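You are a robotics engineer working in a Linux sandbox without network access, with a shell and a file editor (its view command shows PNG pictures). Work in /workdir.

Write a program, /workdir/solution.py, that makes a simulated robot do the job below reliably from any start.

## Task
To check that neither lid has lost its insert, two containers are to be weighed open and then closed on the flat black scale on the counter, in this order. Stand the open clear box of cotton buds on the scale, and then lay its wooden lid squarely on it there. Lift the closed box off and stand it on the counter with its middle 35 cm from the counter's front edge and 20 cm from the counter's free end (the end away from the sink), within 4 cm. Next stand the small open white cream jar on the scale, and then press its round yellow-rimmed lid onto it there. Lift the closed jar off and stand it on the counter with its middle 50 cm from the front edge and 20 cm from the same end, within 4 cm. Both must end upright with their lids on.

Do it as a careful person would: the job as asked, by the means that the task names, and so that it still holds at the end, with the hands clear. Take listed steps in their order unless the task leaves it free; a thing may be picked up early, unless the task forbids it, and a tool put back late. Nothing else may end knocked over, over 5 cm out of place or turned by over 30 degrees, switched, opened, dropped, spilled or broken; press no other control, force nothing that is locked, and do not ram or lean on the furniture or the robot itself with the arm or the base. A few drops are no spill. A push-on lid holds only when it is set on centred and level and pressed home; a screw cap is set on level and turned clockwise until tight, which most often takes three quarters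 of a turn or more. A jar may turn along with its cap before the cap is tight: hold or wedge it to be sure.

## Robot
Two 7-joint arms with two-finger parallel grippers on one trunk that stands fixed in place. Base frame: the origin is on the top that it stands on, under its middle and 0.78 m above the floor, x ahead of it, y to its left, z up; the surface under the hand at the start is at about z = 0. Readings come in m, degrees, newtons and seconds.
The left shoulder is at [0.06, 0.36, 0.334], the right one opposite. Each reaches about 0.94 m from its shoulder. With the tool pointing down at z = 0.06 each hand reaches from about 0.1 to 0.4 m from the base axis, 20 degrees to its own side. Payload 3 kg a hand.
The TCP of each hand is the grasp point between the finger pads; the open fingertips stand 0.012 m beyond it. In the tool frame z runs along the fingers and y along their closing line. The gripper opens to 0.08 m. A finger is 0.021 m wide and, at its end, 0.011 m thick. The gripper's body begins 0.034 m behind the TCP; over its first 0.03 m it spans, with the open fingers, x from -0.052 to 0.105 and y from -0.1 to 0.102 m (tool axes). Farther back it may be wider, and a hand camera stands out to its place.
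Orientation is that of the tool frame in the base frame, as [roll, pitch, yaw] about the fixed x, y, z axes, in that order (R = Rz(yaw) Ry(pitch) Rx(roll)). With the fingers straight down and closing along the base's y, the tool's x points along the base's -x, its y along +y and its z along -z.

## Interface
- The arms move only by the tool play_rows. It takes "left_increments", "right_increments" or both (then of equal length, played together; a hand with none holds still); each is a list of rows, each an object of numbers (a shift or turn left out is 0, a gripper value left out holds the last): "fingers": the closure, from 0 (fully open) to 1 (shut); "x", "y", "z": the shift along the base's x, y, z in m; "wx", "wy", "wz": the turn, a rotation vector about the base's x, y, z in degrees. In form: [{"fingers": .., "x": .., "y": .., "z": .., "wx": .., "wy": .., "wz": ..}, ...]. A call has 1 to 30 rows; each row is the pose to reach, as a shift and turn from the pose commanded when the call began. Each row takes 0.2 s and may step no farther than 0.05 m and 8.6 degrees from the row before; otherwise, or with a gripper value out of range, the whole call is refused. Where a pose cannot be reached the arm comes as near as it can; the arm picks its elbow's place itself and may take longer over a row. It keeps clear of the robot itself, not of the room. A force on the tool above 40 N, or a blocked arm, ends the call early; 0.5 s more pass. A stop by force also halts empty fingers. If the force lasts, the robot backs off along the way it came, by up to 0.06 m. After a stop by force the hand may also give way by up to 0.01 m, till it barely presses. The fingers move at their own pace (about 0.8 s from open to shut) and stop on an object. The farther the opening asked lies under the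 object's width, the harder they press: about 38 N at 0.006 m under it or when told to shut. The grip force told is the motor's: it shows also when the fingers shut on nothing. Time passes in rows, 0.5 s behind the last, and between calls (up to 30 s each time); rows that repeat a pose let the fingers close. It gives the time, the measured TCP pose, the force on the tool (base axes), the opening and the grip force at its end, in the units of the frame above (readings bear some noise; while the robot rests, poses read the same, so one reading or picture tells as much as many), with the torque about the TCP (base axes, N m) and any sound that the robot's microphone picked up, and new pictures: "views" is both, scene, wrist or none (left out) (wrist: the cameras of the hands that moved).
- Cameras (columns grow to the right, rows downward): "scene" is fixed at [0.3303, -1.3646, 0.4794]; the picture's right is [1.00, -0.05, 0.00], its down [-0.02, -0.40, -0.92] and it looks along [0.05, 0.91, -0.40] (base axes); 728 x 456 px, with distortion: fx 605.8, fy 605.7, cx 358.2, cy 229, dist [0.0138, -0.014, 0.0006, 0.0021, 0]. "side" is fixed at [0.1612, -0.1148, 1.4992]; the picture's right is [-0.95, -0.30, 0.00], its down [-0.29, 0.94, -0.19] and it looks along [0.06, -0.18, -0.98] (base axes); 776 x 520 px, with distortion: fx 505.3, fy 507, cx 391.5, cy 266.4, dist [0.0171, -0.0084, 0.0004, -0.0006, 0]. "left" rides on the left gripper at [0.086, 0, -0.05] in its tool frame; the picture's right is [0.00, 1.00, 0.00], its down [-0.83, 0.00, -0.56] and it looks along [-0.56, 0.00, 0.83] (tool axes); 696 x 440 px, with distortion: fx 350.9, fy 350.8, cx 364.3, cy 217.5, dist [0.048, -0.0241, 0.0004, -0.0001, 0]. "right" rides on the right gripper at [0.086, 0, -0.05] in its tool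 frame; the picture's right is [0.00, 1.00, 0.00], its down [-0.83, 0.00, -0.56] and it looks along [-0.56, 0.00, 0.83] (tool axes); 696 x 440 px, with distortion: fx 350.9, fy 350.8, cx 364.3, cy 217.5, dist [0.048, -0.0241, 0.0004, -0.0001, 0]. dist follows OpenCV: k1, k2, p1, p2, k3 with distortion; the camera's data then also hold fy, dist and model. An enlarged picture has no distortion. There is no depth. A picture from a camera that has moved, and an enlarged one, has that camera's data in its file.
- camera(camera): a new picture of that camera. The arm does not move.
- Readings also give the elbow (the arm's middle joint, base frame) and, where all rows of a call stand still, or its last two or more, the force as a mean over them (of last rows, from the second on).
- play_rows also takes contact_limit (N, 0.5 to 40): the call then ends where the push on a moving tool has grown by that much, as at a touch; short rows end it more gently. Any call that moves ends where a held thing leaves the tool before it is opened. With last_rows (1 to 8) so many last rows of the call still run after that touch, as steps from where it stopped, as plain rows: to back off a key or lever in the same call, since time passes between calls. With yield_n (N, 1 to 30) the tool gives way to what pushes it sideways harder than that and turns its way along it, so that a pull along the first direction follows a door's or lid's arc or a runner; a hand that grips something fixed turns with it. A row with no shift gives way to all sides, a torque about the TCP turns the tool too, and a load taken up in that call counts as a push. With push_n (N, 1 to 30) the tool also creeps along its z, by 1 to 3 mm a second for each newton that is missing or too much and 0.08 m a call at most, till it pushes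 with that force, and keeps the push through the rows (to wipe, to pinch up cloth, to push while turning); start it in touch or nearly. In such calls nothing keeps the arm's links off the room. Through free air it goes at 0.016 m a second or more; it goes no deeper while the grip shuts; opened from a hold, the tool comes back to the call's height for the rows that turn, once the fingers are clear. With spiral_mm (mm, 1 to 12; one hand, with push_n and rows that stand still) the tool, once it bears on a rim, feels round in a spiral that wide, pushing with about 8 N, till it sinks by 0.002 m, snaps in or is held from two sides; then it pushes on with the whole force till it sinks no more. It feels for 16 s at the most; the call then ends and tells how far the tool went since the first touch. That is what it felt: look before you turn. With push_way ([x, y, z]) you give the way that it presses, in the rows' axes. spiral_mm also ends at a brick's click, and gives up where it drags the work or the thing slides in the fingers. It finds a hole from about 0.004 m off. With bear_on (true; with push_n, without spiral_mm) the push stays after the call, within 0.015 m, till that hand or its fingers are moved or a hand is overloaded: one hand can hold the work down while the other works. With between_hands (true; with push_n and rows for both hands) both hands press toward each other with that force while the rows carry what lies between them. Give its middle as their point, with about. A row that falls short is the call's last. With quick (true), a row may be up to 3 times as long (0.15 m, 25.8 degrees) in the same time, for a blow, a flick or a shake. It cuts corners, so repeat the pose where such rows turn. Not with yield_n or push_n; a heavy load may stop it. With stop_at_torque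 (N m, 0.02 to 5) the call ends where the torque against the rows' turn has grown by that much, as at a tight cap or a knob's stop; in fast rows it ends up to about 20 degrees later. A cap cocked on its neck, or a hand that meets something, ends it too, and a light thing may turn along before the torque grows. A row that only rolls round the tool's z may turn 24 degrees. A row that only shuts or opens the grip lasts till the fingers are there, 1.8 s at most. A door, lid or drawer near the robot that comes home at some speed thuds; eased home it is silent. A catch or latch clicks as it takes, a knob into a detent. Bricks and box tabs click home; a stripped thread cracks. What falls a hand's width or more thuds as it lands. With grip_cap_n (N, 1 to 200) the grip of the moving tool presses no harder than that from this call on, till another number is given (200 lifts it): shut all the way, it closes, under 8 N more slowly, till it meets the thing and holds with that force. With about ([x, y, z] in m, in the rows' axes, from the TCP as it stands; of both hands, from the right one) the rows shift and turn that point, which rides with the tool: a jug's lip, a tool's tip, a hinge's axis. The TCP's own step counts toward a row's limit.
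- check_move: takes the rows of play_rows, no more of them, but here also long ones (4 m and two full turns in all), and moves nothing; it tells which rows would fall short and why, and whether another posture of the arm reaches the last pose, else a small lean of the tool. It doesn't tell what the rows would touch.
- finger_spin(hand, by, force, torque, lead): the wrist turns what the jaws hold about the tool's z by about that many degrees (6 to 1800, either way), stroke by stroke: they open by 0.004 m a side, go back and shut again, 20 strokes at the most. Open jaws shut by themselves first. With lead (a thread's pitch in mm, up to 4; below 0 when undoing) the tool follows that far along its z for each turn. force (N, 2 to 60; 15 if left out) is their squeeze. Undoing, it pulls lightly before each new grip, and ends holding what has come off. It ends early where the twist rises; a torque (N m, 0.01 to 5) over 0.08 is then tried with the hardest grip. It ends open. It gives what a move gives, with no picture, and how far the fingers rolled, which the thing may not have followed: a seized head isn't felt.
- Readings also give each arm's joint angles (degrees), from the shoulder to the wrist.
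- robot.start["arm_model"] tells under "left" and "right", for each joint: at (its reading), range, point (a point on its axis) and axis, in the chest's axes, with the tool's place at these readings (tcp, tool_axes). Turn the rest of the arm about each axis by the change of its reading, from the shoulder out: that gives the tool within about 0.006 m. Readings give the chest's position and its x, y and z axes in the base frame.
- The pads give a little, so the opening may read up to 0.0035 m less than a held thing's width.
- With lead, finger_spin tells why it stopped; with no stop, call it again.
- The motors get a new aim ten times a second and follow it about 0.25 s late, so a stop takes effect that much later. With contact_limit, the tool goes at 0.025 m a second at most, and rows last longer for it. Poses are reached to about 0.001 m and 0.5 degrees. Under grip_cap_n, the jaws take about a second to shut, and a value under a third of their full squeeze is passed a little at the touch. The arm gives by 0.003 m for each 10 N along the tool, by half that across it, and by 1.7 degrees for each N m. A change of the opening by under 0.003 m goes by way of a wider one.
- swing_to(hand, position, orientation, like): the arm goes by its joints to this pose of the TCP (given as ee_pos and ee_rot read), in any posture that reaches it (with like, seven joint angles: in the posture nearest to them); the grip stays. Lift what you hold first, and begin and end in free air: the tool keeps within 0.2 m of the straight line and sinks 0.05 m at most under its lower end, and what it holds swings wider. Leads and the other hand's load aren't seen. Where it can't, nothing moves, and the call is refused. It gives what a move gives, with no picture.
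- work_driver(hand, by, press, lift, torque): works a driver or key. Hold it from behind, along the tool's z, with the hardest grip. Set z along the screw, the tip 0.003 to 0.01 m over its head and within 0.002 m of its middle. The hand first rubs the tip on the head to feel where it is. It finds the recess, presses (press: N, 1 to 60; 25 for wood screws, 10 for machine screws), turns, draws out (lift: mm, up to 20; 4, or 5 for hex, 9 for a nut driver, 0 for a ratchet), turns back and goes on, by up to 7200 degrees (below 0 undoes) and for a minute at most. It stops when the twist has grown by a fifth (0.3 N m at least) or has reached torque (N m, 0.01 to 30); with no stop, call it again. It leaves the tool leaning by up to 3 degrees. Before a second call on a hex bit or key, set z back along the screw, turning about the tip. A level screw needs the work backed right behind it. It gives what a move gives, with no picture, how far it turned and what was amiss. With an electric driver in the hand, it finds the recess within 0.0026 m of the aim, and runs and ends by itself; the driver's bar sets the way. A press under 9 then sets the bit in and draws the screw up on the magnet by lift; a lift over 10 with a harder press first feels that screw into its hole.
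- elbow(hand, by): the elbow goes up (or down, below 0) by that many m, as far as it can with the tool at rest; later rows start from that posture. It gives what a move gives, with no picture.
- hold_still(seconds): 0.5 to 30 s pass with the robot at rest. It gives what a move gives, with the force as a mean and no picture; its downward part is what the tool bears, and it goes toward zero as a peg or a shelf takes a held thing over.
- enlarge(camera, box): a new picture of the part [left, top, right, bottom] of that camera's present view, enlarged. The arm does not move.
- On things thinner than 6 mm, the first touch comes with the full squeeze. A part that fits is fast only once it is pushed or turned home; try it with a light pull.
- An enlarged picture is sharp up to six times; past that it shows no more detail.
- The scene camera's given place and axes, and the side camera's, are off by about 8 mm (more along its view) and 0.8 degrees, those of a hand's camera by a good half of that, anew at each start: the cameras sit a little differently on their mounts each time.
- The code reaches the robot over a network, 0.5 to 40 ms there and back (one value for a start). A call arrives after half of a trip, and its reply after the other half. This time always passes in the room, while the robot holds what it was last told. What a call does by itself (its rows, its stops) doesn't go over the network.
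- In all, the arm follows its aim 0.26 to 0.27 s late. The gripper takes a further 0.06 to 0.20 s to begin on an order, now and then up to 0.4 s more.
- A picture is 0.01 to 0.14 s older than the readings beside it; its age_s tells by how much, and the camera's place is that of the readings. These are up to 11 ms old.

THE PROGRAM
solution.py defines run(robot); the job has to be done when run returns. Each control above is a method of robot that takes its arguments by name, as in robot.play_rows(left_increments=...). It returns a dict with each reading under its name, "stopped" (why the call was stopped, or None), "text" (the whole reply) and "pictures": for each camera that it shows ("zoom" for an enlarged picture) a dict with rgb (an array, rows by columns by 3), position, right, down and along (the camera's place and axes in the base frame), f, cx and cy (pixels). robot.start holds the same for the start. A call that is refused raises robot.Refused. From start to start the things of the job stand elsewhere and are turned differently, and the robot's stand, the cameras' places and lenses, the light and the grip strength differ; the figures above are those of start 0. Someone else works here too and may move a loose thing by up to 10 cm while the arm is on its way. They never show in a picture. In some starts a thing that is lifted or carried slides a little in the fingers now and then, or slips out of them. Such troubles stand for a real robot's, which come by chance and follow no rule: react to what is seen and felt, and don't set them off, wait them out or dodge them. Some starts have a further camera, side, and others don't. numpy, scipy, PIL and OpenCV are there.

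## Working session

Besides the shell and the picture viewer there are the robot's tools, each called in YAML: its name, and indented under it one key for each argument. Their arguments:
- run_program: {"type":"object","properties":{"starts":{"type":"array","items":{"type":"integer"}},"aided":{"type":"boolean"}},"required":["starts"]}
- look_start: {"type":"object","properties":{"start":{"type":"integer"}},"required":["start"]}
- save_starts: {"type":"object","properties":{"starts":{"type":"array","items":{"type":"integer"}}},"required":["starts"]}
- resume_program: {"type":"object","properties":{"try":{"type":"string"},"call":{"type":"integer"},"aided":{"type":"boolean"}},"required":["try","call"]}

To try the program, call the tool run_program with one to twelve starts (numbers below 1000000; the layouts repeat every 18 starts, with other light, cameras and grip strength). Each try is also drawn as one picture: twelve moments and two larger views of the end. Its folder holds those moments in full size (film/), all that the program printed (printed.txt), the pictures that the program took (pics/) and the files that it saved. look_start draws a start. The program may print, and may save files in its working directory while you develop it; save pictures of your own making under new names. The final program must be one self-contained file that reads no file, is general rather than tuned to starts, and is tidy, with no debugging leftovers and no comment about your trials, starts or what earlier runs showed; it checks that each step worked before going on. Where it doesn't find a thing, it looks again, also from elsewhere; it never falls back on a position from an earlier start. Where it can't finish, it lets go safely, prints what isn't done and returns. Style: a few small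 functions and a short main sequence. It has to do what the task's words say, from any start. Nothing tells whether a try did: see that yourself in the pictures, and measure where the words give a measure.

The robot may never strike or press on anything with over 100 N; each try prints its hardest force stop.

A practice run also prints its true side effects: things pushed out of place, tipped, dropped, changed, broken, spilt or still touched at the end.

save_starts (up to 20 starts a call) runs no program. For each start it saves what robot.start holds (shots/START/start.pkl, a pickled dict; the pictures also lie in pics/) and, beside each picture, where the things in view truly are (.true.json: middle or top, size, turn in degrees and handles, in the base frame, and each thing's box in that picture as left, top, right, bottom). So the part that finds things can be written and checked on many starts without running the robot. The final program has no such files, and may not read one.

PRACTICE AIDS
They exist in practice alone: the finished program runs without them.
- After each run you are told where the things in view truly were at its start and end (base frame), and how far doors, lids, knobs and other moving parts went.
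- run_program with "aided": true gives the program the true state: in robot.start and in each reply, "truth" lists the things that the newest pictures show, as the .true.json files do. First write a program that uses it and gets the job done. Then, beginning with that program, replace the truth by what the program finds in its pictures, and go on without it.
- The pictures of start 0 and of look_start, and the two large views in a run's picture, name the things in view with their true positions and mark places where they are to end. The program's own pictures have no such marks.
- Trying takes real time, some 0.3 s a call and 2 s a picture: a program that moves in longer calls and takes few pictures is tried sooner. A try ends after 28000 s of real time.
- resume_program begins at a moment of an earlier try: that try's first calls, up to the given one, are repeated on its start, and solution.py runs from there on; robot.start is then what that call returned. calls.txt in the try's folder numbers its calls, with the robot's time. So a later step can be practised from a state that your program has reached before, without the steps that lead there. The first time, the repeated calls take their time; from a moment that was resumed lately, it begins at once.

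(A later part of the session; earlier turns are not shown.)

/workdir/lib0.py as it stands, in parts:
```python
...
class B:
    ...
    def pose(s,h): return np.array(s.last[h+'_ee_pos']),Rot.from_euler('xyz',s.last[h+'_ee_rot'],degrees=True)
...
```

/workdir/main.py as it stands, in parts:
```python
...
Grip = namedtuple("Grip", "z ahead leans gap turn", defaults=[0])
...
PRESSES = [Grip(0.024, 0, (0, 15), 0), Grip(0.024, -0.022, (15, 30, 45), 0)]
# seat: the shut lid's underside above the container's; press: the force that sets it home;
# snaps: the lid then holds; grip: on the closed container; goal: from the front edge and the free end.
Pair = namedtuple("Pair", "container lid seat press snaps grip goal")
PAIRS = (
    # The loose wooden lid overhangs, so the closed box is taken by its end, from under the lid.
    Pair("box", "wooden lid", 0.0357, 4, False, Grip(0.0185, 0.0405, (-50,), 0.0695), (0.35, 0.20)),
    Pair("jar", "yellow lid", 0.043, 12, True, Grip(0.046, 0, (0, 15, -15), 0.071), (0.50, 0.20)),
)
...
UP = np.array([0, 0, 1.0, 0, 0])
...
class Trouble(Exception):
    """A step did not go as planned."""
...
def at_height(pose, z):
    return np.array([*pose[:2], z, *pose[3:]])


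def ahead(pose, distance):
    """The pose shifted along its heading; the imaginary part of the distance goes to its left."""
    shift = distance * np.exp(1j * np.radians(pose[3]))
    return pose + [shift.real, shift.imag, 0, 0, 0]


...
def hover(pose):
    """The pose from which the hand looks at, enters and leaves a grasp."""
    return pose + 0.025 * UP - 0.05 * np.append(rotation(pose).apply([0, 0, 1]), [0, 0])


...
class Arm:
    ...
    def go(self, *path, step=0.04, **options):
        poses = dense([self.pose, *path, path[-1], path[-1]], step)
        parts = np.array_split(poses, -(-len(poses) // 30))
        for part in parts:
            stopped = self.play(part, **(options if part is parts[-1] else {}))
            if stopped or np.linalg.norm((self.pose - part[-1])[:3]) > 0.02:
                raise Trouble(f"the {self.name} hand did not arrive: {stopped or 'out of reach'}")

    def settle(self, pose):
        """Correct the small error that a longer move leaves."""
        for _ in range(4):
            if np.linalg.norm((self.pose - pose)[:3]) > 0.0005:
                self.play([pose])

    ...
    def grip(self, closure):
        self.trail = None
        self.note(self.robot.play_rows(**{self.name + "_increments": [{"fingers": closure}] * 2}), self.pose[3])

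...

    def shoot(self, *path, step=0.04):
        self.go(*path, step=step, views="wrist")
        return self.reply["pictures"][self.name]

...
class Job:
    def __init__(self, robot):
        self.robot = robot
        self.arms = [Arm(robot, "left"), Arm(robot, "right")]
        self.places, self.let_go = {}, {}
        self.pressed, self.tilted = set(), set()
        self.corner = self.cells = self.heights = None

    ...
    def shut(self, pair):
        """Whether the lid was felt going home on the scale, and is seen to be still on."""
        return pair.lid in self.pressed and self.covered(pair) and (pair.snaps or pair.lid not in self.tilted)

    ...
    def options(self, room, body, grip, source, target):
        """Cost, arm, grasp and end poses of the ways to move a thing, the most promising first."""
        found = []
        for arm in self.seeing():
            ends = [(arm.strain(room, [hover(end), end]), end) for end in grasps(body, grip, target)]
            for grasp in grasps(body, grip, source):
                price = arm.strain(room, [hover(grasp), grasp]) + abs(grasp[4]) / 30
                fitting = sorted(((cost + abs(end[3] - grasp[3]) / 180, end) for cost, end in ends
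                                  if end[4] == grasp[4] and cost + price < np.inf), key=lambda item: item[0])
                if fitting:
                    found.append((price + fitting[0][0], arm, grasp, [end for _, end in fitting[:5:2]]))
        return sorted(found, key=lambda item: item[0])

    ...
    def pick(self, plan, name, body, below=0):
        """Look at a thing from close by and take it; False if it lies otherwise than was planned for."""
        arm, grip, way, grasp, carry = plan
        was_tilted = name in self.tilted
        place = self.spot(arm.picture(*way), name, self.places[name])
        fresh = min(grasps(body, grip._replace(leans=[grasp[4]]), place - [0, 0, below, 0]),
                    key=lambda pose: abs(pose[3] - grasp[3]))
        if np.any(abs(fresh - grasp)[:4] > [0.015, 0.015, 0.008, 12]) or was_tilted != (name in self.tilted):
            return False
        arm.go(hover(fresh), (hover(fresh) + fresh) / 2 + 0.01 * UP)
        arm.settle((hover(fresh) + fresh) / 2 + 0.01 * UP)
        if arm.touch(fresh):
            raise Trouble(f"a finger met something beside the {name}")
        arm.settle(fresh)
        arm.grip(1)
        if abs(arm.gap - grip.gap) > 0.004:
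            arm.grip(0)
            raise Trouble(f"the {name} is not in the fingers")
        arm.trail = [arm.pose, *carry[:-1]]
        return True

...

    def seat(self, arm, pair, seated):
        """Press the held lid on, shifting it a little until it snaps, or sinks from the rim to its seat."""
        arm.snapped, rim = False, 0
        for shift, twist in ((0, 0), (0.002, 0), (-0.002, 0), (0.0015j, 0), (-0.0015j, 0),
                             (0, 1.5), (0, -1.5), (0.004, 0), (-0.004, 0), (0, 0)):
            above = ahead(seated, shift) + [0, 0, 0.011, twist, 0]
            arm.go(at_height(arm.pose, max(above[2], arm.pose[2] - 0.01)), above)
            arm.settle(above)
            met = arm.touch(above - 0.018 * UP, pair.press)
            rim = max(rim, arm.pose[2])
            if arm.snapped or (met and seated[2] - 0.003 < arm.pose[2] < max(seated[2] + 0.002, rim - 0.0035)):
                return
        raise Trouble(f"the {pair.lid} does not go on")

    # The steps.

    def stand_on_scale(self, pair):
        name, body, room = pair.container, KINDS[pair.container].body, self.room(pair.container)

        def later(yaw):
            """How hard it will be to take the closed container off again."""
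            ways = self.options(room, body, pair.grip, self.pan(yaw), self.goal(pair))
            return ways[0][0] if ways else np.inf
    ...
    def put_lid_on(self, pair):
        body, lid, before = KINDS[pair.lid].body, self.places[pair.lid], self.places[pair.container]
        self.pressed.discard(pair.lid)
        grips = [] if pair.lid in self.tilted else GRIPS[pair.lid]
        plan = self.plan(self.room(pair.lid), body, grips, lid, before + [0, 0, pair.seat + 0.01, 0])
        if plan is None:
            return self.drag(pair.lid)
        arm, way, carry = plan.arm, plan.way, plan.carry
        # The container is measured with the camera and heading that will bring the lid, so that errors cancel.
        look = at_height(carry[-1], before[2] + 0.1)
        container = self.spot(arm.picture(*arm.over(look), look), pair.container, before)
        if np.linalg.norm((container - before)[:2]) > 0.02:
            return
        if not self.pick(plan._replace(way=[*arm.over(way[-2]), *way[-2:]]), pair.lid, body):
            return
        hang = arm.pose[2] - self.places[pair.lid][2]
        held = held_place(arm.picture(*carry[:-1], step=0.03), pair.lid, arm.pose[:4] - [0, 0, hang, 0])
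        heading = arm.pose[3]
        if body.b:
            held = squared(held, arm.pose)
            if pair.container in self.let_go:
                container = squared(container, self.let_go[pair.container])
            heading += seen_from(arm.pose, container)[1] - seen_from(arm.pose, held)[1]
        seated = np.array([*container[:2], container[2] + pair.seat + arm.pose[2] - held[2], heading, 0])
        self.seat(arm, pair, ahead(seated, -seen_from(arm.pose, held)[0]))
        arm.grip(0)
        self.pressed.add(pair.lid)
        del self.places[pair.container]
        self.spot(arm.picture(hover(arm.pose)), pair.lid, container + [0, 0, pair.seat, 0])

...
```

```bash
cd /workdir; python - <<'E'
s=open('main.py').read()
def rep(a,b):
    global s
    assert s.count(a)==1,a
    s=s.replace(a,b)
a=s.index('    def seat(self, arm, pair, seated):'); b=s.index('    # The steps.')
s=s[:a]+s[b:]
rep('''    def shoot(self, *path, step=0.04):''','''    def rest_on(self, above):
        """Let the held thing down with a light push; gives the level direction in which it bears."""
        self.go(at_height(self.pose, max(above[2], self.pose[2] - 0.01)), above)
        self.settle(above)
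        self.play([self.pose] * 7, push_n=3)
        about_x, about_y, _ = self.reply[self.name + "_ft_torque"]
        return np.array([-about_y, about_x]) / max(np.hypot(about_x, about_y), 0.01)

    def seat(self, pair, seated):
        """Steer the held lid off the rim by feel until it sinks in, and press it home."""
        self.snapped, above, rim = False, seated + 0.01 * UP, 0
        for _ in range(10):
            bearing = self.rest_on(above)
            rim = max(rim, self.pose[2])
            if self.pose[2] < max(seated[2] + pair.catch, rim - 0.003):
                met = self.touch(seated - 0.007 * UP, pair.press)
                if self.snapped or (met and seated[2] - 0.003 < self.pose[2] < max(seated[2] + 0.002, rim - 0.0035)):
                    return
            above[:2] = self.pose[:2] + pair.steer * bearing
        raise Trouble(f"the {pair.lid} does not go on")

    def shoot(self, *path, step=0.04):''')
rep('self.seat(arm, pair, ahead(','arm.seat(pair, ahead(')
rep('"container lid seat press snaps grip goal"','"container lid seat catch steer press snaps grip goal"')
rep('0.0357, 4, False','0.0357, 0.002, -0.0018, 4, False')
rep('0.043, 12, True','0.043, 0.004, 0.0018, 12, True')
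rep('''        self.pressed, self.tilted = set(), set()
''','''        self.pressed, self.tilted, self.tried = set(), set(), []
''')
rep('''abs(grasp[4]) / 30
''','''abs(grasp[4]) / 30
                price += sum(np.allclose(grasp, other, 0, [0.02, 0.02, 0.01, 7, 1]) for other in self.tried)
''')
rep('''        arm.go(hover(fresh), (hover''','''        self.tried.append(fresh)
        arm.go(hover(fresh), (hover''')
open('main.py','w').write(s)
E
cat > exp.py <<'E'

np.set_printoptions(precision=4, suppress=True, linewidth=200)
def run(robot):
    arm = Arm(robot, "right"); pair = PAIRS[K]; seated = np.array(SEATED, float)
    def say(tag):
        T = [(t['name'][-3:], ((np.array(t['centre'][:2]) - seated[:2]) * 1e3).round(1).tolist(), t['tilt']) for t in arm.reply.get('truth') or [] if (t['name'] == 'body butter jar' or (t['name'] == 'lid' and t['size'][0] > 0.05) if K else 'cotton bud box' in t['name'])]
        print(tag, ((arm.pose - seated)[:3] * 1e3).round(1), arm.reply['right_contact_force'], arm.reply['right_ft_torque'], T)
    play, touch = arm.play, arm.touch
    def play2(p, **o):
        if 'push_n' in o: o['views'] = 'wrist'
        r = play(p, **o)
        if 'push_n' in o: say('push')
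        return r
    def touch2(*a):
        r = touch(*a); say(f'touch {r} snap {arm.snapped}'); return r
    arm.play, arm.touch = play2, touch2
    for off in OFFS:
        print('offset', off)
        try: arm.seat(pair, seated + [off[0] / 1e3, off[1] / 1e3, 0, 0, 0])
        except Trouble as e: print(e)
        if K: break
    arm.grip(0); arm.shoot(hover(arm.pose)); say('end')
E
(cat main.py; echo "K=0; SEATED=[0.2765,-0.0927,0.0747,0,0]; OFFS=[(0,0),(3,0),(-3,0),(0,3),(0,-3),(3,3),(-3,-3),(-4,2),(2,-2)]"; cat exp.py) > solution.py
```

```text
(no output)
```

resume_program:
  try: "018_start122"
  call: 72
  aided: true

```text
start 122: the program ran to its end; ended at 626 s after 409 calls; force stops 0; side effects: none; picture: runs/022_start122/film.png
truly, at the start (base frame, m): cotton bud box middle [0.483, 0.092, 0.02], turned -11.0 degrees; bathroom scale pan top [0.27, -0.072, 0.024], turned 0.0 degrees; cotton bud box lid middle [0.605, -0.043, 0.006], turned 28.0 degrees; bathroom counter top [0.32, 0.285, 0.0], turned 0.0 degrees; body butter jar middle [0.0, 0.219, 0.025], turned -26.0 degrees; conditioner bottle flip lid middle [0.61, -0.26, 0.2], turned to -0.0 degrees (shut 0.0, open 150.0); lid middle [0.61, 0.21, 0.202], turned -90.0 degrees; conditioner bottle middle [0.61, -0.26, 0.097], turned -90.0 degrees; mouthwash bottle middle [0.61, 0.21, 0.107], turned -90.0 degrees; succulent middle [0.635, -0.46, 0.053], turned -90.0 degrees; cotton bud middle [0.488, 0.118, 0.006], turned -11.0 degrees; cotton bud middle [0.487, 0.106, 0.006], turned -11.0 degrees; cotton bud middle [0.485, 0.112, 0.006], turned -11.0 degrees; cotton bud middle [0.485, 0.101, 0.006], turned -10.0 degrees; cotton bud middle [0.482, 0.095, 0.006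], turned -11.0 degrees; cotton bud middle [0.484, 0.089, 0.006], turned -11.0 degrees
truly, at the end (base frame, m): cotton bud box middle [0.28, -0.091, 0.044], turned 0.0 degrees; bathroom scale pan top [0.27, -0.072, 0.024], turned 0.0 degrees; cotton bud box lid middle [0.272, -0.092, 0.068], turned 0.0 degrees; bathroom counter top [0.32, 0.285, 0.0], turned 0.0 degrees; body butter jar middle [0.0, 0.219, 0.025], turned -26.0 degrees; cotton bud middle [0.278, -0.088, 0.03], turned 0.0 degrees; cotton bud middle [0.282, -0.094, 0.03], turned -1.0 degrees; cotton bud middle [0.28, -0.1, 0.03], turned -1.0 degrees; cotton bud middle [0.28, -0.082, 0.03], turned 0.0 degrees; cotton bud middle [0.278, -0.106, 0.03], turned 0.0 degrees; cotton bud middle [0.282, -0.077, 0.03], turned 0.0 degrees; cotton bud middle [0.282, -0.112, 0.03], turned 0.0 degrees; cotton bud middle [0.279, -0.071, 0.03], turned -1.0 degrees; cotton bud middle [0.28, -0.117, 0.03], turned 0.0 degrees; cotton bud middle [0.28, -0.065, 0.03], turned -1.0 degrees; bathroom scale middle [0.27, -0.09, 0.012], turned 0.0 degrees
truly, parts that move: conditioner bottle flip lid turns from 0 (shut) to 150 (open) degrees: -0 at the start, -0 to -0 on the way, -0 at the end; soap pump slides from 0 (shut) to 16 (open) mm: -0 at the start, -0 to -0 on the way, -0 at the end; tilting mirror glass turns from 0 (shut) to 40 (open) degrees: 0 at the start, 0 to 0 on the way, 0 at the end
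 0.4, 1.1] [0.02, -0.02, 0.0] [('box', [3.5, 1.7], 0), ('lid', [-7.5, 3.7], 1)]
the wooden lid does not go on
offset (-4, 2)
push [-3.5  2.6  3.4] [-0.7, 1.0, 1.9] [-0.09, 0.07, -0.01] [('box', [3.5, 1.7], 0), ('lid', [-4.5, 2.7], 1)]
push [-2.7  3.7  4.1] [0.3, 0.4, -0.2] [0.01, -0.03, 0.02] [('box', [3.5, 1.7], 0), ('lid', [-3.5, 3.7], 0)]
push [-4.1  3.2  4. ] [0.3, -0.7, -0.5] [-0.04, -0.01, -0.03] [('box', [3.5, 1.7], 0), ('lid', [-5.5, 2.7], 1)]
push [-3.6  5.6  4.1] [0.3, 0.6, 0.2] [0.04, -0.03, 0.0] [('box', [3.5, 1.7], 0), ('lid', [-4.5, 5.7], 1)]
push [-4.3  4.5  3.7] [0.8, 0.7, -0.8] [0.0, -0.02, -0.03] [('box', [3.5, 1.7], 0), ('lid', [-5.5, 4.7], 1)]
push [-6.5  5.1  4.1] [0.0, 0.1, 0.3] [0.03, 0.0, 0.02] [('box', [3.5, 1.7], 0), ('lid', [-7.5, 4.7], 1)]
push [-6.3  3.2  3.6] [-0.3, 0.1, 0.5] [-0.02, 0.04, -0.02] [('box', [3.5, 1.7], 0), ('lid', [-7.5, 2.7], 1)]
push [-4.3  3.6  4.2] [0.2, 1.0, 0.0] [-0.01, -0.02, 0.03] [('box', [3.5, 1.7], 0), ('lid', [-5.5, 3.7], 1)]
push [-5.8  4.3  3.9] [-1.0, 0.2, 0.3] [0.03, -0.03, -0.03] [('box', [3.5, 1.7], 0), ('lid', [-6.5, 4.7], 1)]
push [-7.3  2.9  4.1] [0.6, 0.6, -0.1] [-0.02, 0.01, 0.05] [('box', [3.5, 1.7], 0), ('lid', [-8.5, 2.7], 1)]
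the wooden lid does not go on
offset (2, -2)
push [ 2.5 -2.4  4.2] [0.2, -0.8, -0.7] [0.01, 0.02, 0.01] [('box', [3.5, 1.7], 0), ('lid', [1.5, -2.3], 0)]
push [ 5.  -2.6  4. ] [0.1, -0.4, 3.6] [-0.1, -0.14, -0.03] [('box', [4.5, 1.7], 0), ('lid', [3.5, -2.3], 1)]
push [ 3.2 -1.6  4.1] [-0.2, 0.4, -0.2] [-0.03, 0.0, 0.0] [('box', [3.5, 1.7], 0), ('lid', [1.5, -1.3], 1)]
push [ 3.3 -0.5  4.3] [0.7, 0.9, 0.3] [0.01, -0.02, -0.04] [('box', [3.5, 1.7], 0), ('lid', [2.5, -0.3], 1)]
push [ 1.9 -1.4  3.9] [0.4, -0.1, 0.8] [-0.05, -0.05, -0.03] [('box', [3.5, 1.7], 0), ('lid', [0.5, -1.3], 0)]
push [-0.2 -0.4  3.7] [0.0, 0.1, -0.4] [0.0, 0.0, -0.04] [('box', [3.5, 1.7], 0), ('lid', [-1.5, -0.3], 1)]
push [-0.1 -0.5  3.8] [-0.5, 0.5, 0.0] [0.03, 0.0, -0.02] [('box', [3.5, 1.7], 0), ('lid', [-1.5, -0.3], 0)]
push [-0.6 -2.2  4. ] [-0.2, 0.1, 1.2] [-0.06, -0.06, -0.01] [('box', [3.5, 1.7], 0), ('lid', [-1.5, -2.3], 1)]
push [-1.7 -0.9  4.2] [-0.2, 0.4, 0.8] [-0.02, -0.02, -0.02] [('box', [3.5, 1.7], 0), ('lid', [-3.5, -1.3], 1)]
push [-3.5  0.4  4.2] [-0.4, -0.7, -1.0] [-0.01, -0.01, 0.01] [('box', [3.5, 1.7], 0), ('lid', [-4.5, 0.7], 1)]
the wooden lid does not go on
end [-3.8 -0.4 77.3] [-0.5, 0.5, -0.3] [-0.02, 0.02, 0.04] [('box', [3.5, 1.7], 0), ('lid', [-4.5, 0.7], 3)]
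```

```bash
cd /workdir; head -48 runs/022_start122/printed.txt | cut -c1-150
```

```text
offset (0, 0)
push [-0.5  0.   3.4] [0.5, 0.9, -0.2] [-0.02, 0.02, 0.03] [('box', [1.5, -0.3], 0), ('lid', [-1.5, -0.3], 1)]
push [0.8 1.4 2.8] [0.8, 0.2, -0.2] [0.04, 0.02, 0.01] [('box', [1.5, -0.3], 0), ('lid', [-0.5, 1.7], 1)]
push [ 1.9 -0.1  3.4] [-0.2, 0.5, -0.1] [0.02, 0.01, 0.0] [('box', [1.5, -0.3], 0), ('lid', [0.5, -0.3], 1)]
push [ 2.7 -1.2  3.3] [-0.6, -0.3, -0.5] [0.01, 0.02, 0.01] [('box', [1.5, -0.3], 0), ('lid', [1.5, -1.3], 1)]
push [ 4.4 -1.9  4.2] [-0.1, -0.2, 2.1] [-0.06, -0.11, 0.0] [('box', [1.5, -0.3], 0), ('lid', [3.5, -1.3], 1)]
push [ 2.8 -1.   3.8] [0.7, -0.2, -1.0] [0.0, 0.0, 0.01] [('box', [1.5, -0.3], 0), ('lid', [1.5, -1.3], 1)]
push [ 2.8 -0.6  3.2] [-0.1, 0.0, -1.1] [-0.02, -0.01, 0.01] [('box', [1.5, -0.3], 0), ('lid', [1.5, -0.3], 1)]
push [1.6 0.3 2.9] [0.2, 0.3, 0.2] [0.02, 0.05, -0.01] [('box', [1.5, -0.3], 0), ('lid', [0.5, 0.7], 0)]
push [ 3.4 -0.2  3.9] [-0.4, -0.3, 0.3] [-0.05, -0.02, 0.03] [('box', [1.5, -0.3], 0), ('lid', [2.5, -0.3], 0)]
push [2.5 1.4 3.4] [-0.6, 0.3, -0.2] [0.0, -0.01, 0.02] [('box', [1.5, -0.3], 0), ('lid', [1.5, 1.7], 1)]
the wooden lid does not go on
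offset (3, 0)
push [ 3.2 -1.1  3.4] [0.7, 0.1, 0.0] [-0.03, -0.01, 0.0] [('box', [1.5, -0.3], 0), ('lid', [1.5, -1.3], 1)]
push [2.3 0.6 3.8] [-0.2, 0.6, 0.2] [0.0, -0.01, 0.03] [('box', [1.5, -0.3], 0), ('lid', [1.5, 0.7], 0)]
push [-0.5  1.1  4. ] [-0.6, -0.2, -0.7] [0.04, -0.01, 0.02] [('box', [1.5, -0.3], 0), ('lid', [-1.5, 0.7], 1)]
push [-0.8  0.1  3.2] [0.1, 0.5, 2.4] [-0.06, 0.11, -0.02] [('box', [1.5, 0.7], 0), ('lid', [-1.5, -0.3], 1)]
push [0.9 0.7 3.8] [0.1, -0.1, 0.1] [-0.01, 0.05, -0.05] [('box', [1.5, 0.7], 0), ('lid', [-0.5, 0.7], 1)]
push [2.5 0.8 4. ] [0.8, 0.2, 0.2] [0.03, 0.0, -0.02] [('box', [1.5, 0.7], 0), ('lid', [1.5, 0.7], 1)]
push [ 1.8 -1.   3.3] [0.5, -0.2, -0.5] [-0.01, 0.03, -0.01] [('box', [1.5, 0.7], 0), ('lid', [0.5, -1.3], 0)]
push [ 3.2 -0.9  3.1] [-0.4, 0.6, -0.7] [0.01, -0.01, -0.01] [('box', [1.5, 0.7], 0), ('lid', [2.5, -1.3], 0)]
push [ 1.7 -2.2  4.1] [0.3, 0.9, 1.8] [-0.03, -0.03, -0.05] [('box', [1.5, -0.3], 0), ('lid', [0.5, -2.3], 1)]
push [ 0.4 -1.   3.6] [-0.4, -0.4, -0.5] [0.0, 0.01, 0.03] [('box', [1.5, -0.3], 0), ('lid', [-0.5, -1.3], 1)]
the wooden lid does not go on
offset (-3, 0)
push [-3.1 -0.5  3.7] [0.1, -0.3, 0.0] [0.0, -0.02, 0.0] [('box', [1.5, -0.3], 0), ('lid', [-4.5, -0.3], 1)]
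push [-5.3 -1.2  4.1] [0.0, 0.2, -0.3] [-0.01, 0.0, 0.0] [('box', [1.5, -0.3], 0), ('lid', [-6.5, -1.3], 1)]
push [-5.1  0.5  3.4] [0.0, 0.8, 2.5] [-0.08, 0.09, -0.01] [('box', [1.5, 0.7], 0), ('lid', [-6.5, 0.7], 1)]
push [-4.   2.2  3.8] [-0.4, 0.6, 0.7] [-0.03, 0.01, -0.04] [('box', [1.5, 0.7], 0), ('lid', [-5.5, 1.7], 1)]
push [-3.2  3.5  4. ] [-0.2, -0.4, 0.0] [-0.01, 0.01, 0.02] [('box', [1.5, 0.7], 0), ('lid', [-4.5, 3.7], 1)]
push [-1.4  4.3  3.6] [-1.0, -0.3, 2.0] [-0.02, -0.11, 0.03] [('box', [2.5, 0.7], 0), ('lid', [-2.5, 4.7], 1)]
push [-3.5  4.4  3.8] [0.0, 0.1, -0.1] [-0.02, 0.01, 0.0] [('box', [2.5, 0.7], 0), ('lid', [-4.5, 4.7], 1)]
push [-3.2  5.3  3.8] [0.3, 0.0, -0.1] [0.0, -0.02, -0.04] [('box', [2.5, 0.7], 0), ('lid', [-4.5, 5.7], 1)]
push [-5.5  4.9  3.7] [0.3, 0.0, -0.2] [0.03, -0.03, 0.02] [('box', [2.5, 0.7], 0), ('lid', [-6.5, 4.7], 1)]
push [-6.6  3.2  3.6] [-0.2, 0.8, 0.5] [0.05, -0.08, 0.0] [('box', [2.5, 0.7], 0), ('lid', [-7.5, 3.7], 0)]
the wooden lid does not go on
offset (0, 3)
push [0.3 3.  3.7] [-0.4, 0.6, -0.8] [-0.01, 0.0, 0.03] [('box', [2.5, 0.7], 0), ('lid', [-0.5, 2.7], 1)]
push [0.8 4.7 3.7] [-0.3, -0.9, 0.0] [-0.04, -0.01, 0.0] [('box', [2.5, 0.7], 0), ('lid', [-0.5, 4.7], 1)]
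push [0.7 6.6 3.8] [0.7, -0.5, 0.3] [0.01, -0.02, 0.01] [('box', [2.5, 0.7], 0), ('lid', [-0.5, 6.7], 0)]
push [-0.9  6.4  3.8] [-0.5, 0.2, 1.9] [0.06, -0.1, 0.02] [('box', [2.5, 0.7], 0), ('lid', [-2.5, 6.7], 0)]
push [-2.7  4.7  4.1] [0.4, -1.0, -0.5] [0.02, 0.03, 0.02] [('box', [2.5, 0.7], 0), ('lid', [-3.5, 4.7], 0)]
push [-0.4  4.2  4. ] [0.8, -0.4, -1.3] [-0.01, 0.02, 0.02] [('box', [2.5, 0.7], 0), ('lid', [-1.5, 4.7], 0)]
push [1.5 5.  3.8] [0.3, 0.3, 1.7] [0.01, 0.01, 0.02] [('box', [3.5, 0.7], 0), ('lid', [0.5, 5.7], 0)]
push [2.3 3.8 3.8] [-0.6, 0.1, -0.9] [0.04, 0.0, -0.01] [('box', [3.5, 0.7], 0), ('lid', [1.5, 3.7], 0)]
push [1.6 1.8 4. ] [-0.6, -0.3, -0.8] [-0.01, -0.02, 0.0] [('box', [3.5, 0.7], 0), ('lid', [0.5, 1.7], 0)]
push [0.2 2.9 3.3] [-0.1, 0.0, 0.1] [-0.02, -0.04, -0.01] [('box', [3.5, 0.7], 0), ('lid', [-1.5, 2.7], 1)]
the wooden lid does not go on
```

```bash
cd /workdir; sed -i 's/self.play(\[self.pose\] \* 7, push_n=3)/self.play([self.pose] * 14, push_n=4)/; s/False, seated + 0.01 \* UP, 0/False, seated + 0.009 * UP, 0/' main.py; (cat main.py; echo "K=0; SEATED=[0.279,-0.093,0.0747,0,0]; OFFS=[(0,0),(3,0),(-3,0),(0,3),(0,-3),(3,3),(-3,-3),(-4,2)]"; cat exp.py) > solution.py
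```

```text
(no output)
```

resume_program:
  try: "018_start122"
  call: 72
  aided: true

```text
start 122: the program ran to its end; ended at 268 s after 81 calls; force stops 0; side effects: none; picture: runs/023_start122/film.png
truly, at the start (base frame, m): cotton bud box middle [0.483, 0.092, 0.02], turned -11.0 degrees; bathroom scale pan top [0.27, -0.072, 0.024], turned 0.0 degrees; cotton bud box lid middle [0.605, -0.043, 0.006], turned 28.0 degrees; bathroom counter top [0.32, 0.285, 0.0], turned 0.0 degrees; body butter jar middle [0.0, 0.219, 0.025], turned -26.0 degrees; conditioner bottle flip lid middle [0.61, -0.26, 0.2], turned to -0.0 degrees (shut 0.0, open 150.0); lid middle [0.61, 0.21, 0.202], turned -90.0 degrees; conditioner bottle middle [0.61, -0.26, 0.097], turned -90.0 degrees; mouthwash bottle middle [0.61, 0.21, 0.107], turned -90.0 degrees; succulent middle [0.635, -0.46, 0.053], turned -90.0 degrees; cotton bud middle [0.488, 0.118, 0.006], turned -11.0 degrees; cotton bud middle [0.487, 0.106, 0.006], turned -11.0 degrees; cotton bud middle [0.485, 0.112, 0.006], turned -11.0 degrees; cotton bud middle [0.485, 0.101, 0.006], turned -10.0 degrees; cotton bud middle [0.482, 0.095, 0.006], turned -11.0 degrees; cotton bud middle [0.484, 0.089, 0.006], turned -11.0 degrees
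truly, at the end (base frame, m): cotton bud box middle [0.28, -0.092, 0.044], turned 0.0 degrees; bathroom scale pan top [0.27, -0.072, 0.024], turned 0.0 degrees; cotton bud box lid middle [0.274, -0.092, 0.068], turned 0.0 degrees; bathroom counter top [0.32, 0.285, 0.0], turned 0.0 degrees; body butter jar middle [0.0, 0.219, 0.025], turned -26.0 degrees; cotton bud middle [0.278, -0.09, 0.03], turned 0.0 degrees; cotton bud middle [0.282, -0.095, 0.03], turned 0.0 degrees; cotton bud middle [0.28, -0.084, 0.03], turned 0.0 degrees; cotton bud middle [0.28, -0.101, 0.03], turned 0.0 degrees; cotton bud middle [0.282, -0.078, 0.03], turned 0.0 degrees; cotton bud middle [0.278, -0.107, 0.03], turned 0.0 degrees; cotton bud middle [0.278, -0.072, 0.03], turned -1.0 degrees; cotton bud middle [0.282, -0.113, 0.03], turned 0.0 degrees; cotton bud middle [0.28, -0.066, 0.03], turned 0.0 degrees; cotton bud middle [0.28, -0.119, 0.03], turned 0.0 degrees; bathroom scale middle [0.27, -0.09, 0.012], turned 0.0 degrees
truly, parts that move: conditioner bottle flip lid turns from 0 (shut) to 150 (open) degrees: -0 at the start, -0 to -0 on the way, -0 at the end
0)]
push [2.3 1.2 0. ] [0.3, -0.5, 3.7] [-0.14, -0.06, -0.01] [('box', [0.0, 1.0], 0), ('lid', [1.0, 1.0], 1)]
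touch True snap False [1.9 1.1 0. ] [0.2, 0.4, 0.1] [-0.03, -0.02, -0.01] [('box', [0.0, 1.0], 0), ('lid', [1.0, 1.0], 0)]
offset (-3, 0)
push [-2.6 -0.4  2.1] [0.6, -0.3, 1.6] [-0.07, 0.11, -0.01] [('box', [0.0, 1.0], 0), ('lid', [-4.0, 0.0], 2)]
push [-0.7  0.4  1.5] [-0.9, -0.5, 4.2] [-0.08, 0.18, 0.02] [('box', [0.0, 1.0], 0), ('lid', [-2.0, 0.0], 3)]
touch True snap False [-0.6  0.4  1.5] [0.2, -0.4, -0.4] [-0.01, 0.06, -0.01] [('box', [0.0, 1.0], 0), ('lid', [-2.0, 0.0], 3)]
offset (0, 3)
push [0.1 3.5 4.2] [0.5, 0.3, 3.3] [0.16, -0.14, -0.06] [('box', [1.0, 2.0], 0), ('lid', [-1.0, 4.0], 2)]
push [-1.3  2.5  1.6] [-0.3, -0.6, 4.1] [-0.13, 0.08, 0.0] [('box', [0.0, 1.0], 0), ('lid', [-2.0, 3.0], 3)]
touch True snap False [-1.1  2.6  1.8] [0.0, 0.0, 0.9] [-0.04, 0.01, -0.04] [('box', [1.0, 2.0], 0), ('lid', [-2.0, 3.0], 3)]
offset (0, -3)
push [ 0.1 -3.2  5.1] [-1.2, 0.1, 2.3] [-0.08, -0.09, -0.04] [('box', [1.0, 2.0], 0), ('lid', [-1.0, -3.0], 2)]
push [-0.8 -2.1  4.7] [0.0, -0.7, 4.2] [-0.16, -0.21, -0.02] [('box', [1.0, 1.0], 0), ('lid', [-2.0, -2.0], 2)]
push [-1.9 -0.4  1.6] [-0.7, -0.7, 5.6] [-0.03, 0.04, -0.01] [('box', [0.0, 2.0], 0), ('lid', [-3.0, 0.0], 3)]
touch True snap False [-2.2 -0.7  1.7] [-0.1, -0.6, 0.7] [0.02, 0.02, -0.01] [('box', [1.0, 1.0], 0), ('lid', [-3.0, -1.0], 3)]
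offset (3, 3)
push [2.8 2.9 1.1] [0.7, 0.9, 2.0] [-0.05, -0.07, -0.01] [('box', [1.0, 1.0], 0), ('lid', [2.0, 3.0], 2)]
touch True snap False [2.5 2.8 1.2] [0.1, 0.9, 0.5] [0.0, 0.01, 0.01] [('box', [1.0, 1.0], 0), ('lid', [1.0, 3.0], 2)]
offset (-3, -3)
push [-2.6 -3.5  4.7] [-0.6, -1.6, 4.9] [-0.13, -0.2, 0.0] [('box', [1.0, 1.0], 0), ('lid', [-4.0, -3.0], 2)]
push [-3.9 -2.2  4.9] [-1.2, -0.3, 3.7] [-0.08, -0.1, -0.03] [('box', [1.0, 1.0], 0), ('lid', [-5.0, -2.0], 2)]
push [-5.3 -0.5  1.6] [-0.7, -0.4, 5.0] [-0.12, 0.02, -0.02] [('box', [1.0, 1.0], 0), ('lid', [-7.0, 0.0], 3)]
touch True snap False [-4.9 -0.5  1.7] [0.4, -1.5, 1.6] [-0.05, -0.03, -0.05] [('box', [1.0, 1.0], 0), ('lid', [-6.0, 0.0], 3)]
offset (-4, 2)
push [-3.5  1.4  1.6] [0.2, 0.6, 1.8] [-0.11, 0.08, 0.03] [('box', [2.0, 1.0], 0), ('lid', [-5.0, 1.0], 3)]
touch True snap False [-3.5  1.4  1.6] [1.3, 0.9, 2.2] [-0.08, 0.06, 0.04] [('box', [1.0, 1.0], 0), ('lid', [-5.0, 1.0], 3)]
end [-2.6  2.4 73.5] [0.5, 0.5, 0.0] [0.0, -0.05, 0.04] [('box', [1.0, 1.0], 0), ('lid', [-5.0, 1.0], 3)]
```

```bash
cd /workdir; head -30 runs/023_start122/printed.txt | cut -c1-150
```

```text
offset (0, 0)
push [-0.1 -0.1  0.9] [-1.1, 0.1, 4.2] [0.15, -0.03, -0.01] [('box', [-1.0, 1.0], 0), ('lid', [-1.0, 0.0], 1)]
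touch True snap False [ 0.2 -0.1  0.9] [0.6, -0.5, 2.3] [0.07, 0.02, -0.04] [('box', [0.0, 1.0], 0), ('lid', [-1.0, 0.0], 1)]
offset (3, 0)
push [ 3.3 -0.4  3.4] [-1.4, -0.5, 3.3] [-0.06, -0.1, -0.01] [('box', [-1.0, 0.0], 0), ('lid', [2.0, 0.0], 0)]
push [2.3 1.2 0. ] [0.3, -0.5, 3.7] [-0.14, -0.06, -0.01] [('box', [0.0, 1.0], 0), ('lid', [1.0, 1.0], 1)]
touch True snap False [1.9 1.1 0. ] [0.2, 0.4, 0.1] [-0.03, -0.02, -0.01] [('box', [0.0, 1.0], 0), ('lid', [1.0, 1.0], 0)]
offset (-3, 0)
push [-2.6 -0.4  2.1] [0.6, -0.3, 1.6] [-0.07, 0.11, -0.01] [('box', [0.0, 1.0], 0), ('lid', [-4.0, 0.0], 2)]
push [-0.7  0.4  1.5] [-0.9, -0.5, 4.2] [-0.08, 0.18, 0.02] [('box', [0.0, 1.0], 0), ('lid', [-2.0, 0.0], 3)]
touch True snap False [-0.6  0.4  1.5] [0.2, -0.4, -0.4] [-0.01, 0.06, -0.01] [('box', [0.0, 1.0], 0), ('lid', [-2.0, 0.0], 3)]
offset (0, 3)
push [0.1 3.5 4.2] [0.5, 0.3, 3.3] [0.16, -0.14, -0.06] [('box', [1.0, 2.0], 0), ('lid', [-1.0, 4.0], 2)]
push [-1.3  2.5  1.6] [-0.3, -0.6, 4.1] [-0.13, 0.08, 0.0] [('box', [0.0, 1.0], 0), ('lid', [-2.0, 3.0], 3)]
touch True snap False [-1.1  2.6  1.8] [0.0, 0.0, 0.9] [-0.04, 0.01, -0.04] [('box', [1.0, 2.0], 0), ('lid', [-2.0, 3.0], 3)]
offset (0, -3)
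push [ 0.1 -3.2  5.1] [-1.2, 0.1, 2.3] [-0.08, -0.09, -0.04] [('box', [1.0, 2.0], 0), ('lid', [-1.0, -3.0], 2)]
push [-0.8 -2.1  4.7] [0.0, -0.7, 4.2] [-0.16, -0.21, -0.02] [('box', [1.0, 1.0], 0), ('lid', [-2.0, -2.0], 2)]
push [-1.9 -0.4  1.6] [-0.7, -0.7, 5.6] [-0.03, 0.04, -0.01] [('box', [0.0, 2.0], 0), ('lid', [-3.0, 0.0], 3)]
touch True snap False [-2.2 -0.7  1.7] [-0.1, -0.6, 0.7] [0.02, 0.02, -0.01] [('box', [1.0, 1.0], 0), ('lid', [-3.0, -1.0], 3)]
offset (3, 3)
push [2.8 2.9 1.1] [0.7, 0.9, 2.0] [-0.05, -0.07, -0.01] [('box', [1.0, 1.0], 0), ('lid', [2.0, 3.0], 2)]
touch True snap False [2.5 2.8 1.2] [0.1, 0.9, 0.5] [0.0, 0.01, 0.01] [('box', [1.0, 1.0], 0), ('lid', [1.0, 3.0], 2)]
offset (-3, -3)
push [-2.6 -3.5  4.7] [-0.6, -1.6, 4.9] [-0.13, -0.2, 0.0] [('box', [1.0, 1.0], 0), ('lid', [-4.0, -3.0], 2)]
push [-3.9 -2.2  4.9] [-1.2, -0.3, 3.7] [-0.08, -0.1, -0.03] [('box', [1.0, 1.0], 0), ('lid', [-5.0, -2.0], 2)]
push [-5.3 -0.5  1.6] [-0.7, -0.4, 5.0] [-0.12, 0.02, -0.02] [('box', [1.0, 1.0], 0), ('lid', [-7.0, 0.0], 3)]
touch True snap False [-4.9 -0.5  1.7] [0.4, -1.5, 1.6] [-0.05, -0.03, -0.05] [('box', [1.0, 1.0], 0), ('lid', [-6.0, 0.0], 3)]
offset (-4, 2)
push [-3.5  1.4  1.6] [0.2, 0.6, 1.8] [-0.11, 0.08, 0.03] [('box', [2.0, 1.0], 0), ('lid', [-5.0, 1.0], 3)]
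```

```bash
cd /workdir; cat > t23.py <<'E'
import glob,re,numpy as np
for f in sorted(glob.glob('runs/01[5-8]_start*/log.txt')):
    L=open(f).read().split('\n'); on=False; out=[]
    for l in L:
        if 'put_lid_on box' in l: on=1; cur=[]; out.append(cur)
        elif re.search(r'\] (move|stand_on|drag|TROUBLE)',l): on=0
        elif on==1 and re.search(r'grip \w+ 1',l): on=2
        elif on==2:
            m=re.search(r'settle \[(.*?)\] \[(.*?)\]',l)
            if m: z0=float(m[2].split()[2])-float(m[1].split()[2])/1e3-0.011; cur.append([])
            m=re.search(r'play_rows \w+ \[(.*?)\]',l)
            if m and cur: cur[-1].append(round((float(m[1].split(',')[2])-z0)*1e3,1))
            if 'TILTED' in l: cur.append('TILTED')
    print(f.split('/')[1],[c for c in out if c])
E
python t23.py
```

```text
015_start28 [[[4.8, 5.0], [4.9, 4.9], [8.6, 7.4, 7.1], [10.0], [6.0, 4.8, 4.4], [8.4, 8.4], [8.3, 8.3], [8.7, 8.4], [8.4, 8.4]], [[2.4, 2.5]]]
015_start33 [[[6.0, 6.4], [5.9, 6.0], [6.2, 5.6], [2.7, 2.6]]]
015_start41 []
015_start43 []
015_start56 []
015_start57 [[[2.6, 2.6]]]
016_start46 [[[0.4, 0.4]]]
016_start51 [[[2.5, -1.4, -1.4]]]
016_start59 [[[4.1, 4.0], [4.1, 4.2, 4.0], [3.9, 4.1], [4.2, 4.0], [4.0, 4.0], [4.2, 4.1], [4.3, 4.1], [4.1, 3.9], [4.3, 4.1, 4.1], [4.2, 4.3, 4.3]], [[0.4, 0.4]]]
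016_start61 [[[0.4, 0.5, 0.4]]]
016_start74 [[[-0.1, -0.1]]]
017_start100 [[[0.4, 0.4]]]
017_start101 [[[0.7, 0.3]]]
017_start102 [[[0.1, 0.1]]]
017_start103 [[[3.8, 4.1, 4.2], [0.5, 0.4]]]
017_start106 [[[0.6, 0.5]]]
017_start107 [[[0.3, 0.4]]]
017_start91 [[[0.7, 0.4]]]
017_start92 [[[0.4, 0.2, 0.2]]]
017_start93 [[[0.7, 0.7]]]
017_start96 [[[0.8, 0.7, 0.5]]]
017_start97 [[[3.8, 3.6], [0.9, 0.7]]]
017_start99 [[[0.6, 0.6]]]
018_start108 [[[0.9, -0.3, -0.3]]]
018_start110 [[[0.1, -0.1]]]
018_start111 [[[4.0, 1.3, 0.6, 0.3]]]
018_start112 [[[0.3, 0.1]]]
018_start113 [[[4.7, 4.4, 4.3], [4.6, 4.0, 0.4, 0.6]]]
018_start114 [[[0.7, 0.8]]]
018_start116 [[[-1.1, -0.9, -1.2]]]
018_start117 [[[2.6, 2.8], [-0.5, -0.7]]]
018_start118 [[[0.6, 0.8, 0.4]]]
018_start122 [[[3.7, 3.1, 2.8, 2.3], [5.6, 5.3], [2.2, 2.0], 'TILTED'], [[0.2, 0.2]]]
018_start123 [[[-1.0, -1.0, -1.0]]]
018_start124 [[[0.8, 0.9, 1.0]]]
```

```bash
cd /workdir; python - <<'E'
s=open('main.py').read()
def rep(a,b):
    global s
    assert s.count(a)==1,a
    s=s.replace(a,b)
a=s.index('    def seat(self, pair, seated):'); b=s.index('    def shoot(')
s=s[:a]+'''    def seat(self, pair, seated):
        """Steer the held lid off the rim by feel until it sinks in, and press it home."""
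        self.snapped, above, limit = False, seated + 0.009 * UP, seated[2] + 0.0014
        for _ in range(10):
            bearing = self.rest_on(above)
            # The lid may have slid in the fingers, so it also counts as home well under where it met the rim.
            limit = max(limit, self.pose[2] - 0.0035)
            if self.pose[2] < limit + pair.snap:
                met = self.touch(seated - 0.007 * UP, 12 if pair.snap else 4)
                if self.snapped or (met and seated[2] - 0.003 < self.pose[2] < limit):
                    return
            above[:2] = self.pose[:2] + pair.steer * bearing
        raise Trouble(f"the {pair.lid} does not go on")

'''+s[b:]
a=s.index("# seat: the shut lid's"); b=s.index('SEATS = ')
s=s[:a]+'''# seat: the shut lid's underside above the container's; snap: the last bit of its way, that takes force;
# steer: a step off the rim, toward where it bears (a lid that plugs in steps away);
# grip: on the closed container; goal: from the front edge and the free end.
Pair = namedtuple("Pair", "container lid seat snap steer grip goal")
PAIRS = (
    # The loose wooden lid overhangs, so the closed box is taken by its end, from under the lid.
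    Pair("box", "wooden lid", 0.0357, 0, -0.0018, Grip(0.0185, 0.0405, (-50,), 0.0695), (0.35, 0.20)),
    Pair("jar", "yellow lid", 0.043, 0.0017, 0.0018, Grip(0.046, 0, (0, 15, -15), 0.071), (0.50, 0.20)),
)
'''+s[b:]
rep('(pair.snaps or pair.lid not in self.tilted)','(pair.snap > 0 or pair.lid not in self.tilted)')
open('main.py','w').write(s)
s=open('exp.py').read()
rep('''        r = touch(*a);''','''        if K and off != OFFS[-1]:
            arm.snapped = True; print('sunk'); return True
        r = touch(*a);''')
rep('        if K: break\n','')
open('exp.py','w').write(s)
E
(cat main.py; echo "K=1; SEATED=[0.2749,-0.5849,0.0812,-30,0]; OFFS=[(1.5,1),(-3,0),(0,3),(0,-3),(3,0),(-2,-2),(-4,2),(3,-3),(2,2)]"; cat exp.py) > solution.py
```

```text
(no output)
```

resume_program:
  try: "018_start108"
  call: 126
  aided: true

```text
start 108: the program ran to its end; ended at 704 s after 292 calls; force stops 0; side effects: none; picture: runs/024_start108/film.png
truly, at the start (base frame, m): cotton bud box middle [0.472, -0.376, 0.02], turned -174.0 degrees; bathroom scale pan top [0.27, -0.572, 0.024], turned 0.0 degrees; cotton bud box lid middle [0.625, -0.608, 0.006], turned -57.0 degrees; bathroom counter top [0.32, -0.215, 0.0], turned 0.0 degrees; body butter jar middle [0.138, -0.136, 0.025], turned 95.0 degrees; soap pump middle [0.414, -0.08, 0.165], slid to -0.0 (shut 0.0, open 0.016); soap pump collar middle [0.43, -0.08, 0.076], turned 0.0 degrees; tilting mirror glass middle [0.6, 0.03, 0.19], turned to 0.0 degrees (shut 0.0, open 40.0); soap dispenser middle [0.43, -0.08, 0.068], turned 0.0 degrees; stand mirror middle [0.6, 0.03, 0.097], turned 0.0 degrees; lid middle [0.61, -0.29, 0.202], turned -90.0 degrees; tumbler middle [0.5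, -0.2, 0.046], turned -90.0 degrees; cotton bud middle [0.474, -0.402, 0.006], turned -175.0 degrees; toothpaste tube middle [0.63, -0.15, 0.083], turned -90.0 degrees; cotton bud middle [0.476, -0.396, 0.006], turned -175.0 degrees; cotton bud middle [0.472, -0.391, 0.006], turned -174.0 degrees
truly, at the end (base frame, m): cotton bud box middle [0.289, -0.848, 0.02], turned -136.0 degrees; bathroom scale pan top [0.27, -0.572, 0.024], turned 0.0 degrees; cotton bud box lid middle [0.288, -0.846, 0.042], turned -136.0 degrees; bathroom counter top [0.32, -0.215, 0.0], turned 0.0 degrees; body butter jar middle [0.291, -0.598, 0.049], turned 111.0 degrees; lid middle [0.287, -0.593, 0.076], turned 4.0 degrees; bathroom scale middle [0.27, -0.59, 0.012], turned 0.0 degrees; cotton bud middle [0.271, -0.829, 0.006], turned -136.0 degrees; cotton bud middle [0.273, -0.834, 0.006], turned -136.0 degrees; cotton bud middle [0.28, -0.836, 0.006], turned -137.0 degrees; cotton bud middle [0.282, -0.841, 0.006], turned -137.0 degrees; ceiling light switch middle [0.51, 0.609, 0.427], turned to 7.0 degrees (shut -7.0, open 7.0); cotton bud middle [0.285, -0.847, 0.006], turned -137.0 degrees; cotton bud middle [0.292, -0.848, 0.006], turned -137.0 degrees; cotton bud middle [0.294, -0.854, 0.006], turned -136.0 degrees; cotton bud middle [0.297, -0.859, 0.006], turned -137.0 degrees
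truly, parts that move: soap pump slides from 0 (shut) to 16 (open) mm: -0 at the start, -0 to -0 on the way, -0 at the end; tilting mirror glass turns from 0 (shut) to 40 (open) degrees: 0 at the start, 0 to 0 on the way, 0 at the end; ceiling light switch turns from -7 (shut) to 7 (open) degrees: 7 at the start, 7 to 7 on the way, 7 at the end
 0), ('lid', [3.1, -9.1], 0)]
the yellow lid does not go on
offset (3, -3)
push [ 3.1 -3.3  6.9] [-0.6, 0.8, 5.9] [-0.12, 0.06, -0.02] [('jar', [7.1, -9.1], 0), ('lid', [3.1, -3.1], 0)]
push [ 3.1 -4.4  6.6] [1.4, -1.3, 2.5] [-0.02, -0.04, 0.02] [('jar', [8.1, -9.1], 0), ('lid', [3.1, -4.1], 0)]
push [ 4.3 -6.   6.4] [-0.3, 0.5, 5.1] [-0.03, 0.0, -0.02] [('jar', [8.1, -9.1], 0), ('lid', [4.1, -6.1], 1)]
push [ 4.8 -8.6  6.2] [-0.7, 0.9, 5.6] [0.09, -0.11, 0.06] [('jar', [9.1, -9.1], 0), ('lid', [5.1, -8.1], 1)]
push [ 5.5 -7.6  6.4] [0.3, -0.1, 3.8] [0.02, -0.1, 0.02] [('jar', [8.1, -9.1], 0), ('lid', [6.1, -8.1], 0)]
push [ 7.7 -7.8  6.1] [-0.5, 1.1, 3.9] [-0.05, -0.11, 0.03] [('jar', [8.1, -8.1], 0), ('lid', [8.1, -8.1], 1)]
push [ 8.9 -8.4  6.4] [-1.6, -0.2, 0.4] [-0.03, -0.05, -0.01] [('jar', [8.1, -9.1], 0), ('lid', [9.1, -8.1], 0)]
push [11.1 -9.5  6.6] [0.5, -1.2, 4.4] [-0.1, 0.12, 0.03] [('jar', [9.1, -10.1], 0), ('lid', [11.1, -9.1], 0)]
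push [  9.8 -10.7   6.7] [0.0, -1.1, 4.2] [0.1, 0.09, 0.01] [('jar', [9.1, -10.1], 0), ('lid', [10.1, -11.1], 0)]
push [ 8.9 -9.6  6.3] [-1.1, -0.6, 3.6] [-0.01, -0.12, 0.03] [('jar', [10.1, -9.1], 0), ('lid', [9.1, -10.1], 0)]
the yellow lid does not go on
offset (2, 2)
push [1.8 0.7 6.5] [0.1, 0.0, 4.4] [-0.11, 0.01, 0.03] [('jar', [10.1, -10.1], 0), ('lid', [2.1, 0.9], 0)]
push [ 2.1 -1.3  6.5] [0.5, 0.0, 4.3] [-0.1, -0.03, 0.0] [('jar', [11.1, -10.1], 0), ('lid', [2.1, -1.1], 0)]
push [ 2.8 -3.6  6.4] [-1.1, 0.4, 5.8] [-0.06, -0.07, -0.03] [('jar', [11.1, -10.1], 0), ('lid', [3.1, -4.1], 0)]
push [ 3.6 -5.2  6.5] [-0.1, 0.8, 4.7] [0.07, -0.09, 0.01] [('jar', [11.1, -11.1], 0), ('lid', [4.1, -5.1], 0)]
push [ 5.4 -4.1  6.4] [0.1, 0.2, 4.5] [0.02, -0.1, -0.03] [('jar', [12.1, -11.1], 0), ('lid', [5.1, -4.1], 0)]
push [ 7.9 -3.8  6.6] [0.9, -0.3, 2.1] [-0.01, -0.12, 0.02] [('jar', [12.1, -11.1], 0), ('lid', [8.1, -4.1], 0)]
push [10.3 -4.8  8. ] [0.2, 1.1, 6.2] [-0.01, -0.12, 0.04] [('jar', [13.1, -12.1], 0), ('lid', [10.1, -5.1], 0)]
push [12.6 -5.   8. ] [-0.1, -0.4, 4.2] [-0.09, 0.01, -0.04] [('jar', [15.1, -13.1], 0), ('lid', [13.1, -5.1], 0)]
push [13.1 -7.   8.1] [-0.5, -1.1, 4.4] [-0.13, 0.04, -0.03] [('jar', [15.1, -13.1], 0), ('lid', [13.1, -7.1], 0)]
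push [12.7 -8.7  7.9] [-1.0, -0.4, 4.1] [-0.06, 0.03, -0.03] [('jar', [16.1, -13.1], 0), ('lid', [13.1, -9.1], 0)]
the yellow lid does not go on
end [ 9.7 -7.9 82.2] [0.2, 0.0, -0.4] [-0.04, 0.04, 0.0] [('jar', [16.1, -13.1], 0), ('lid', [12.1, -8.1], 10)]
```

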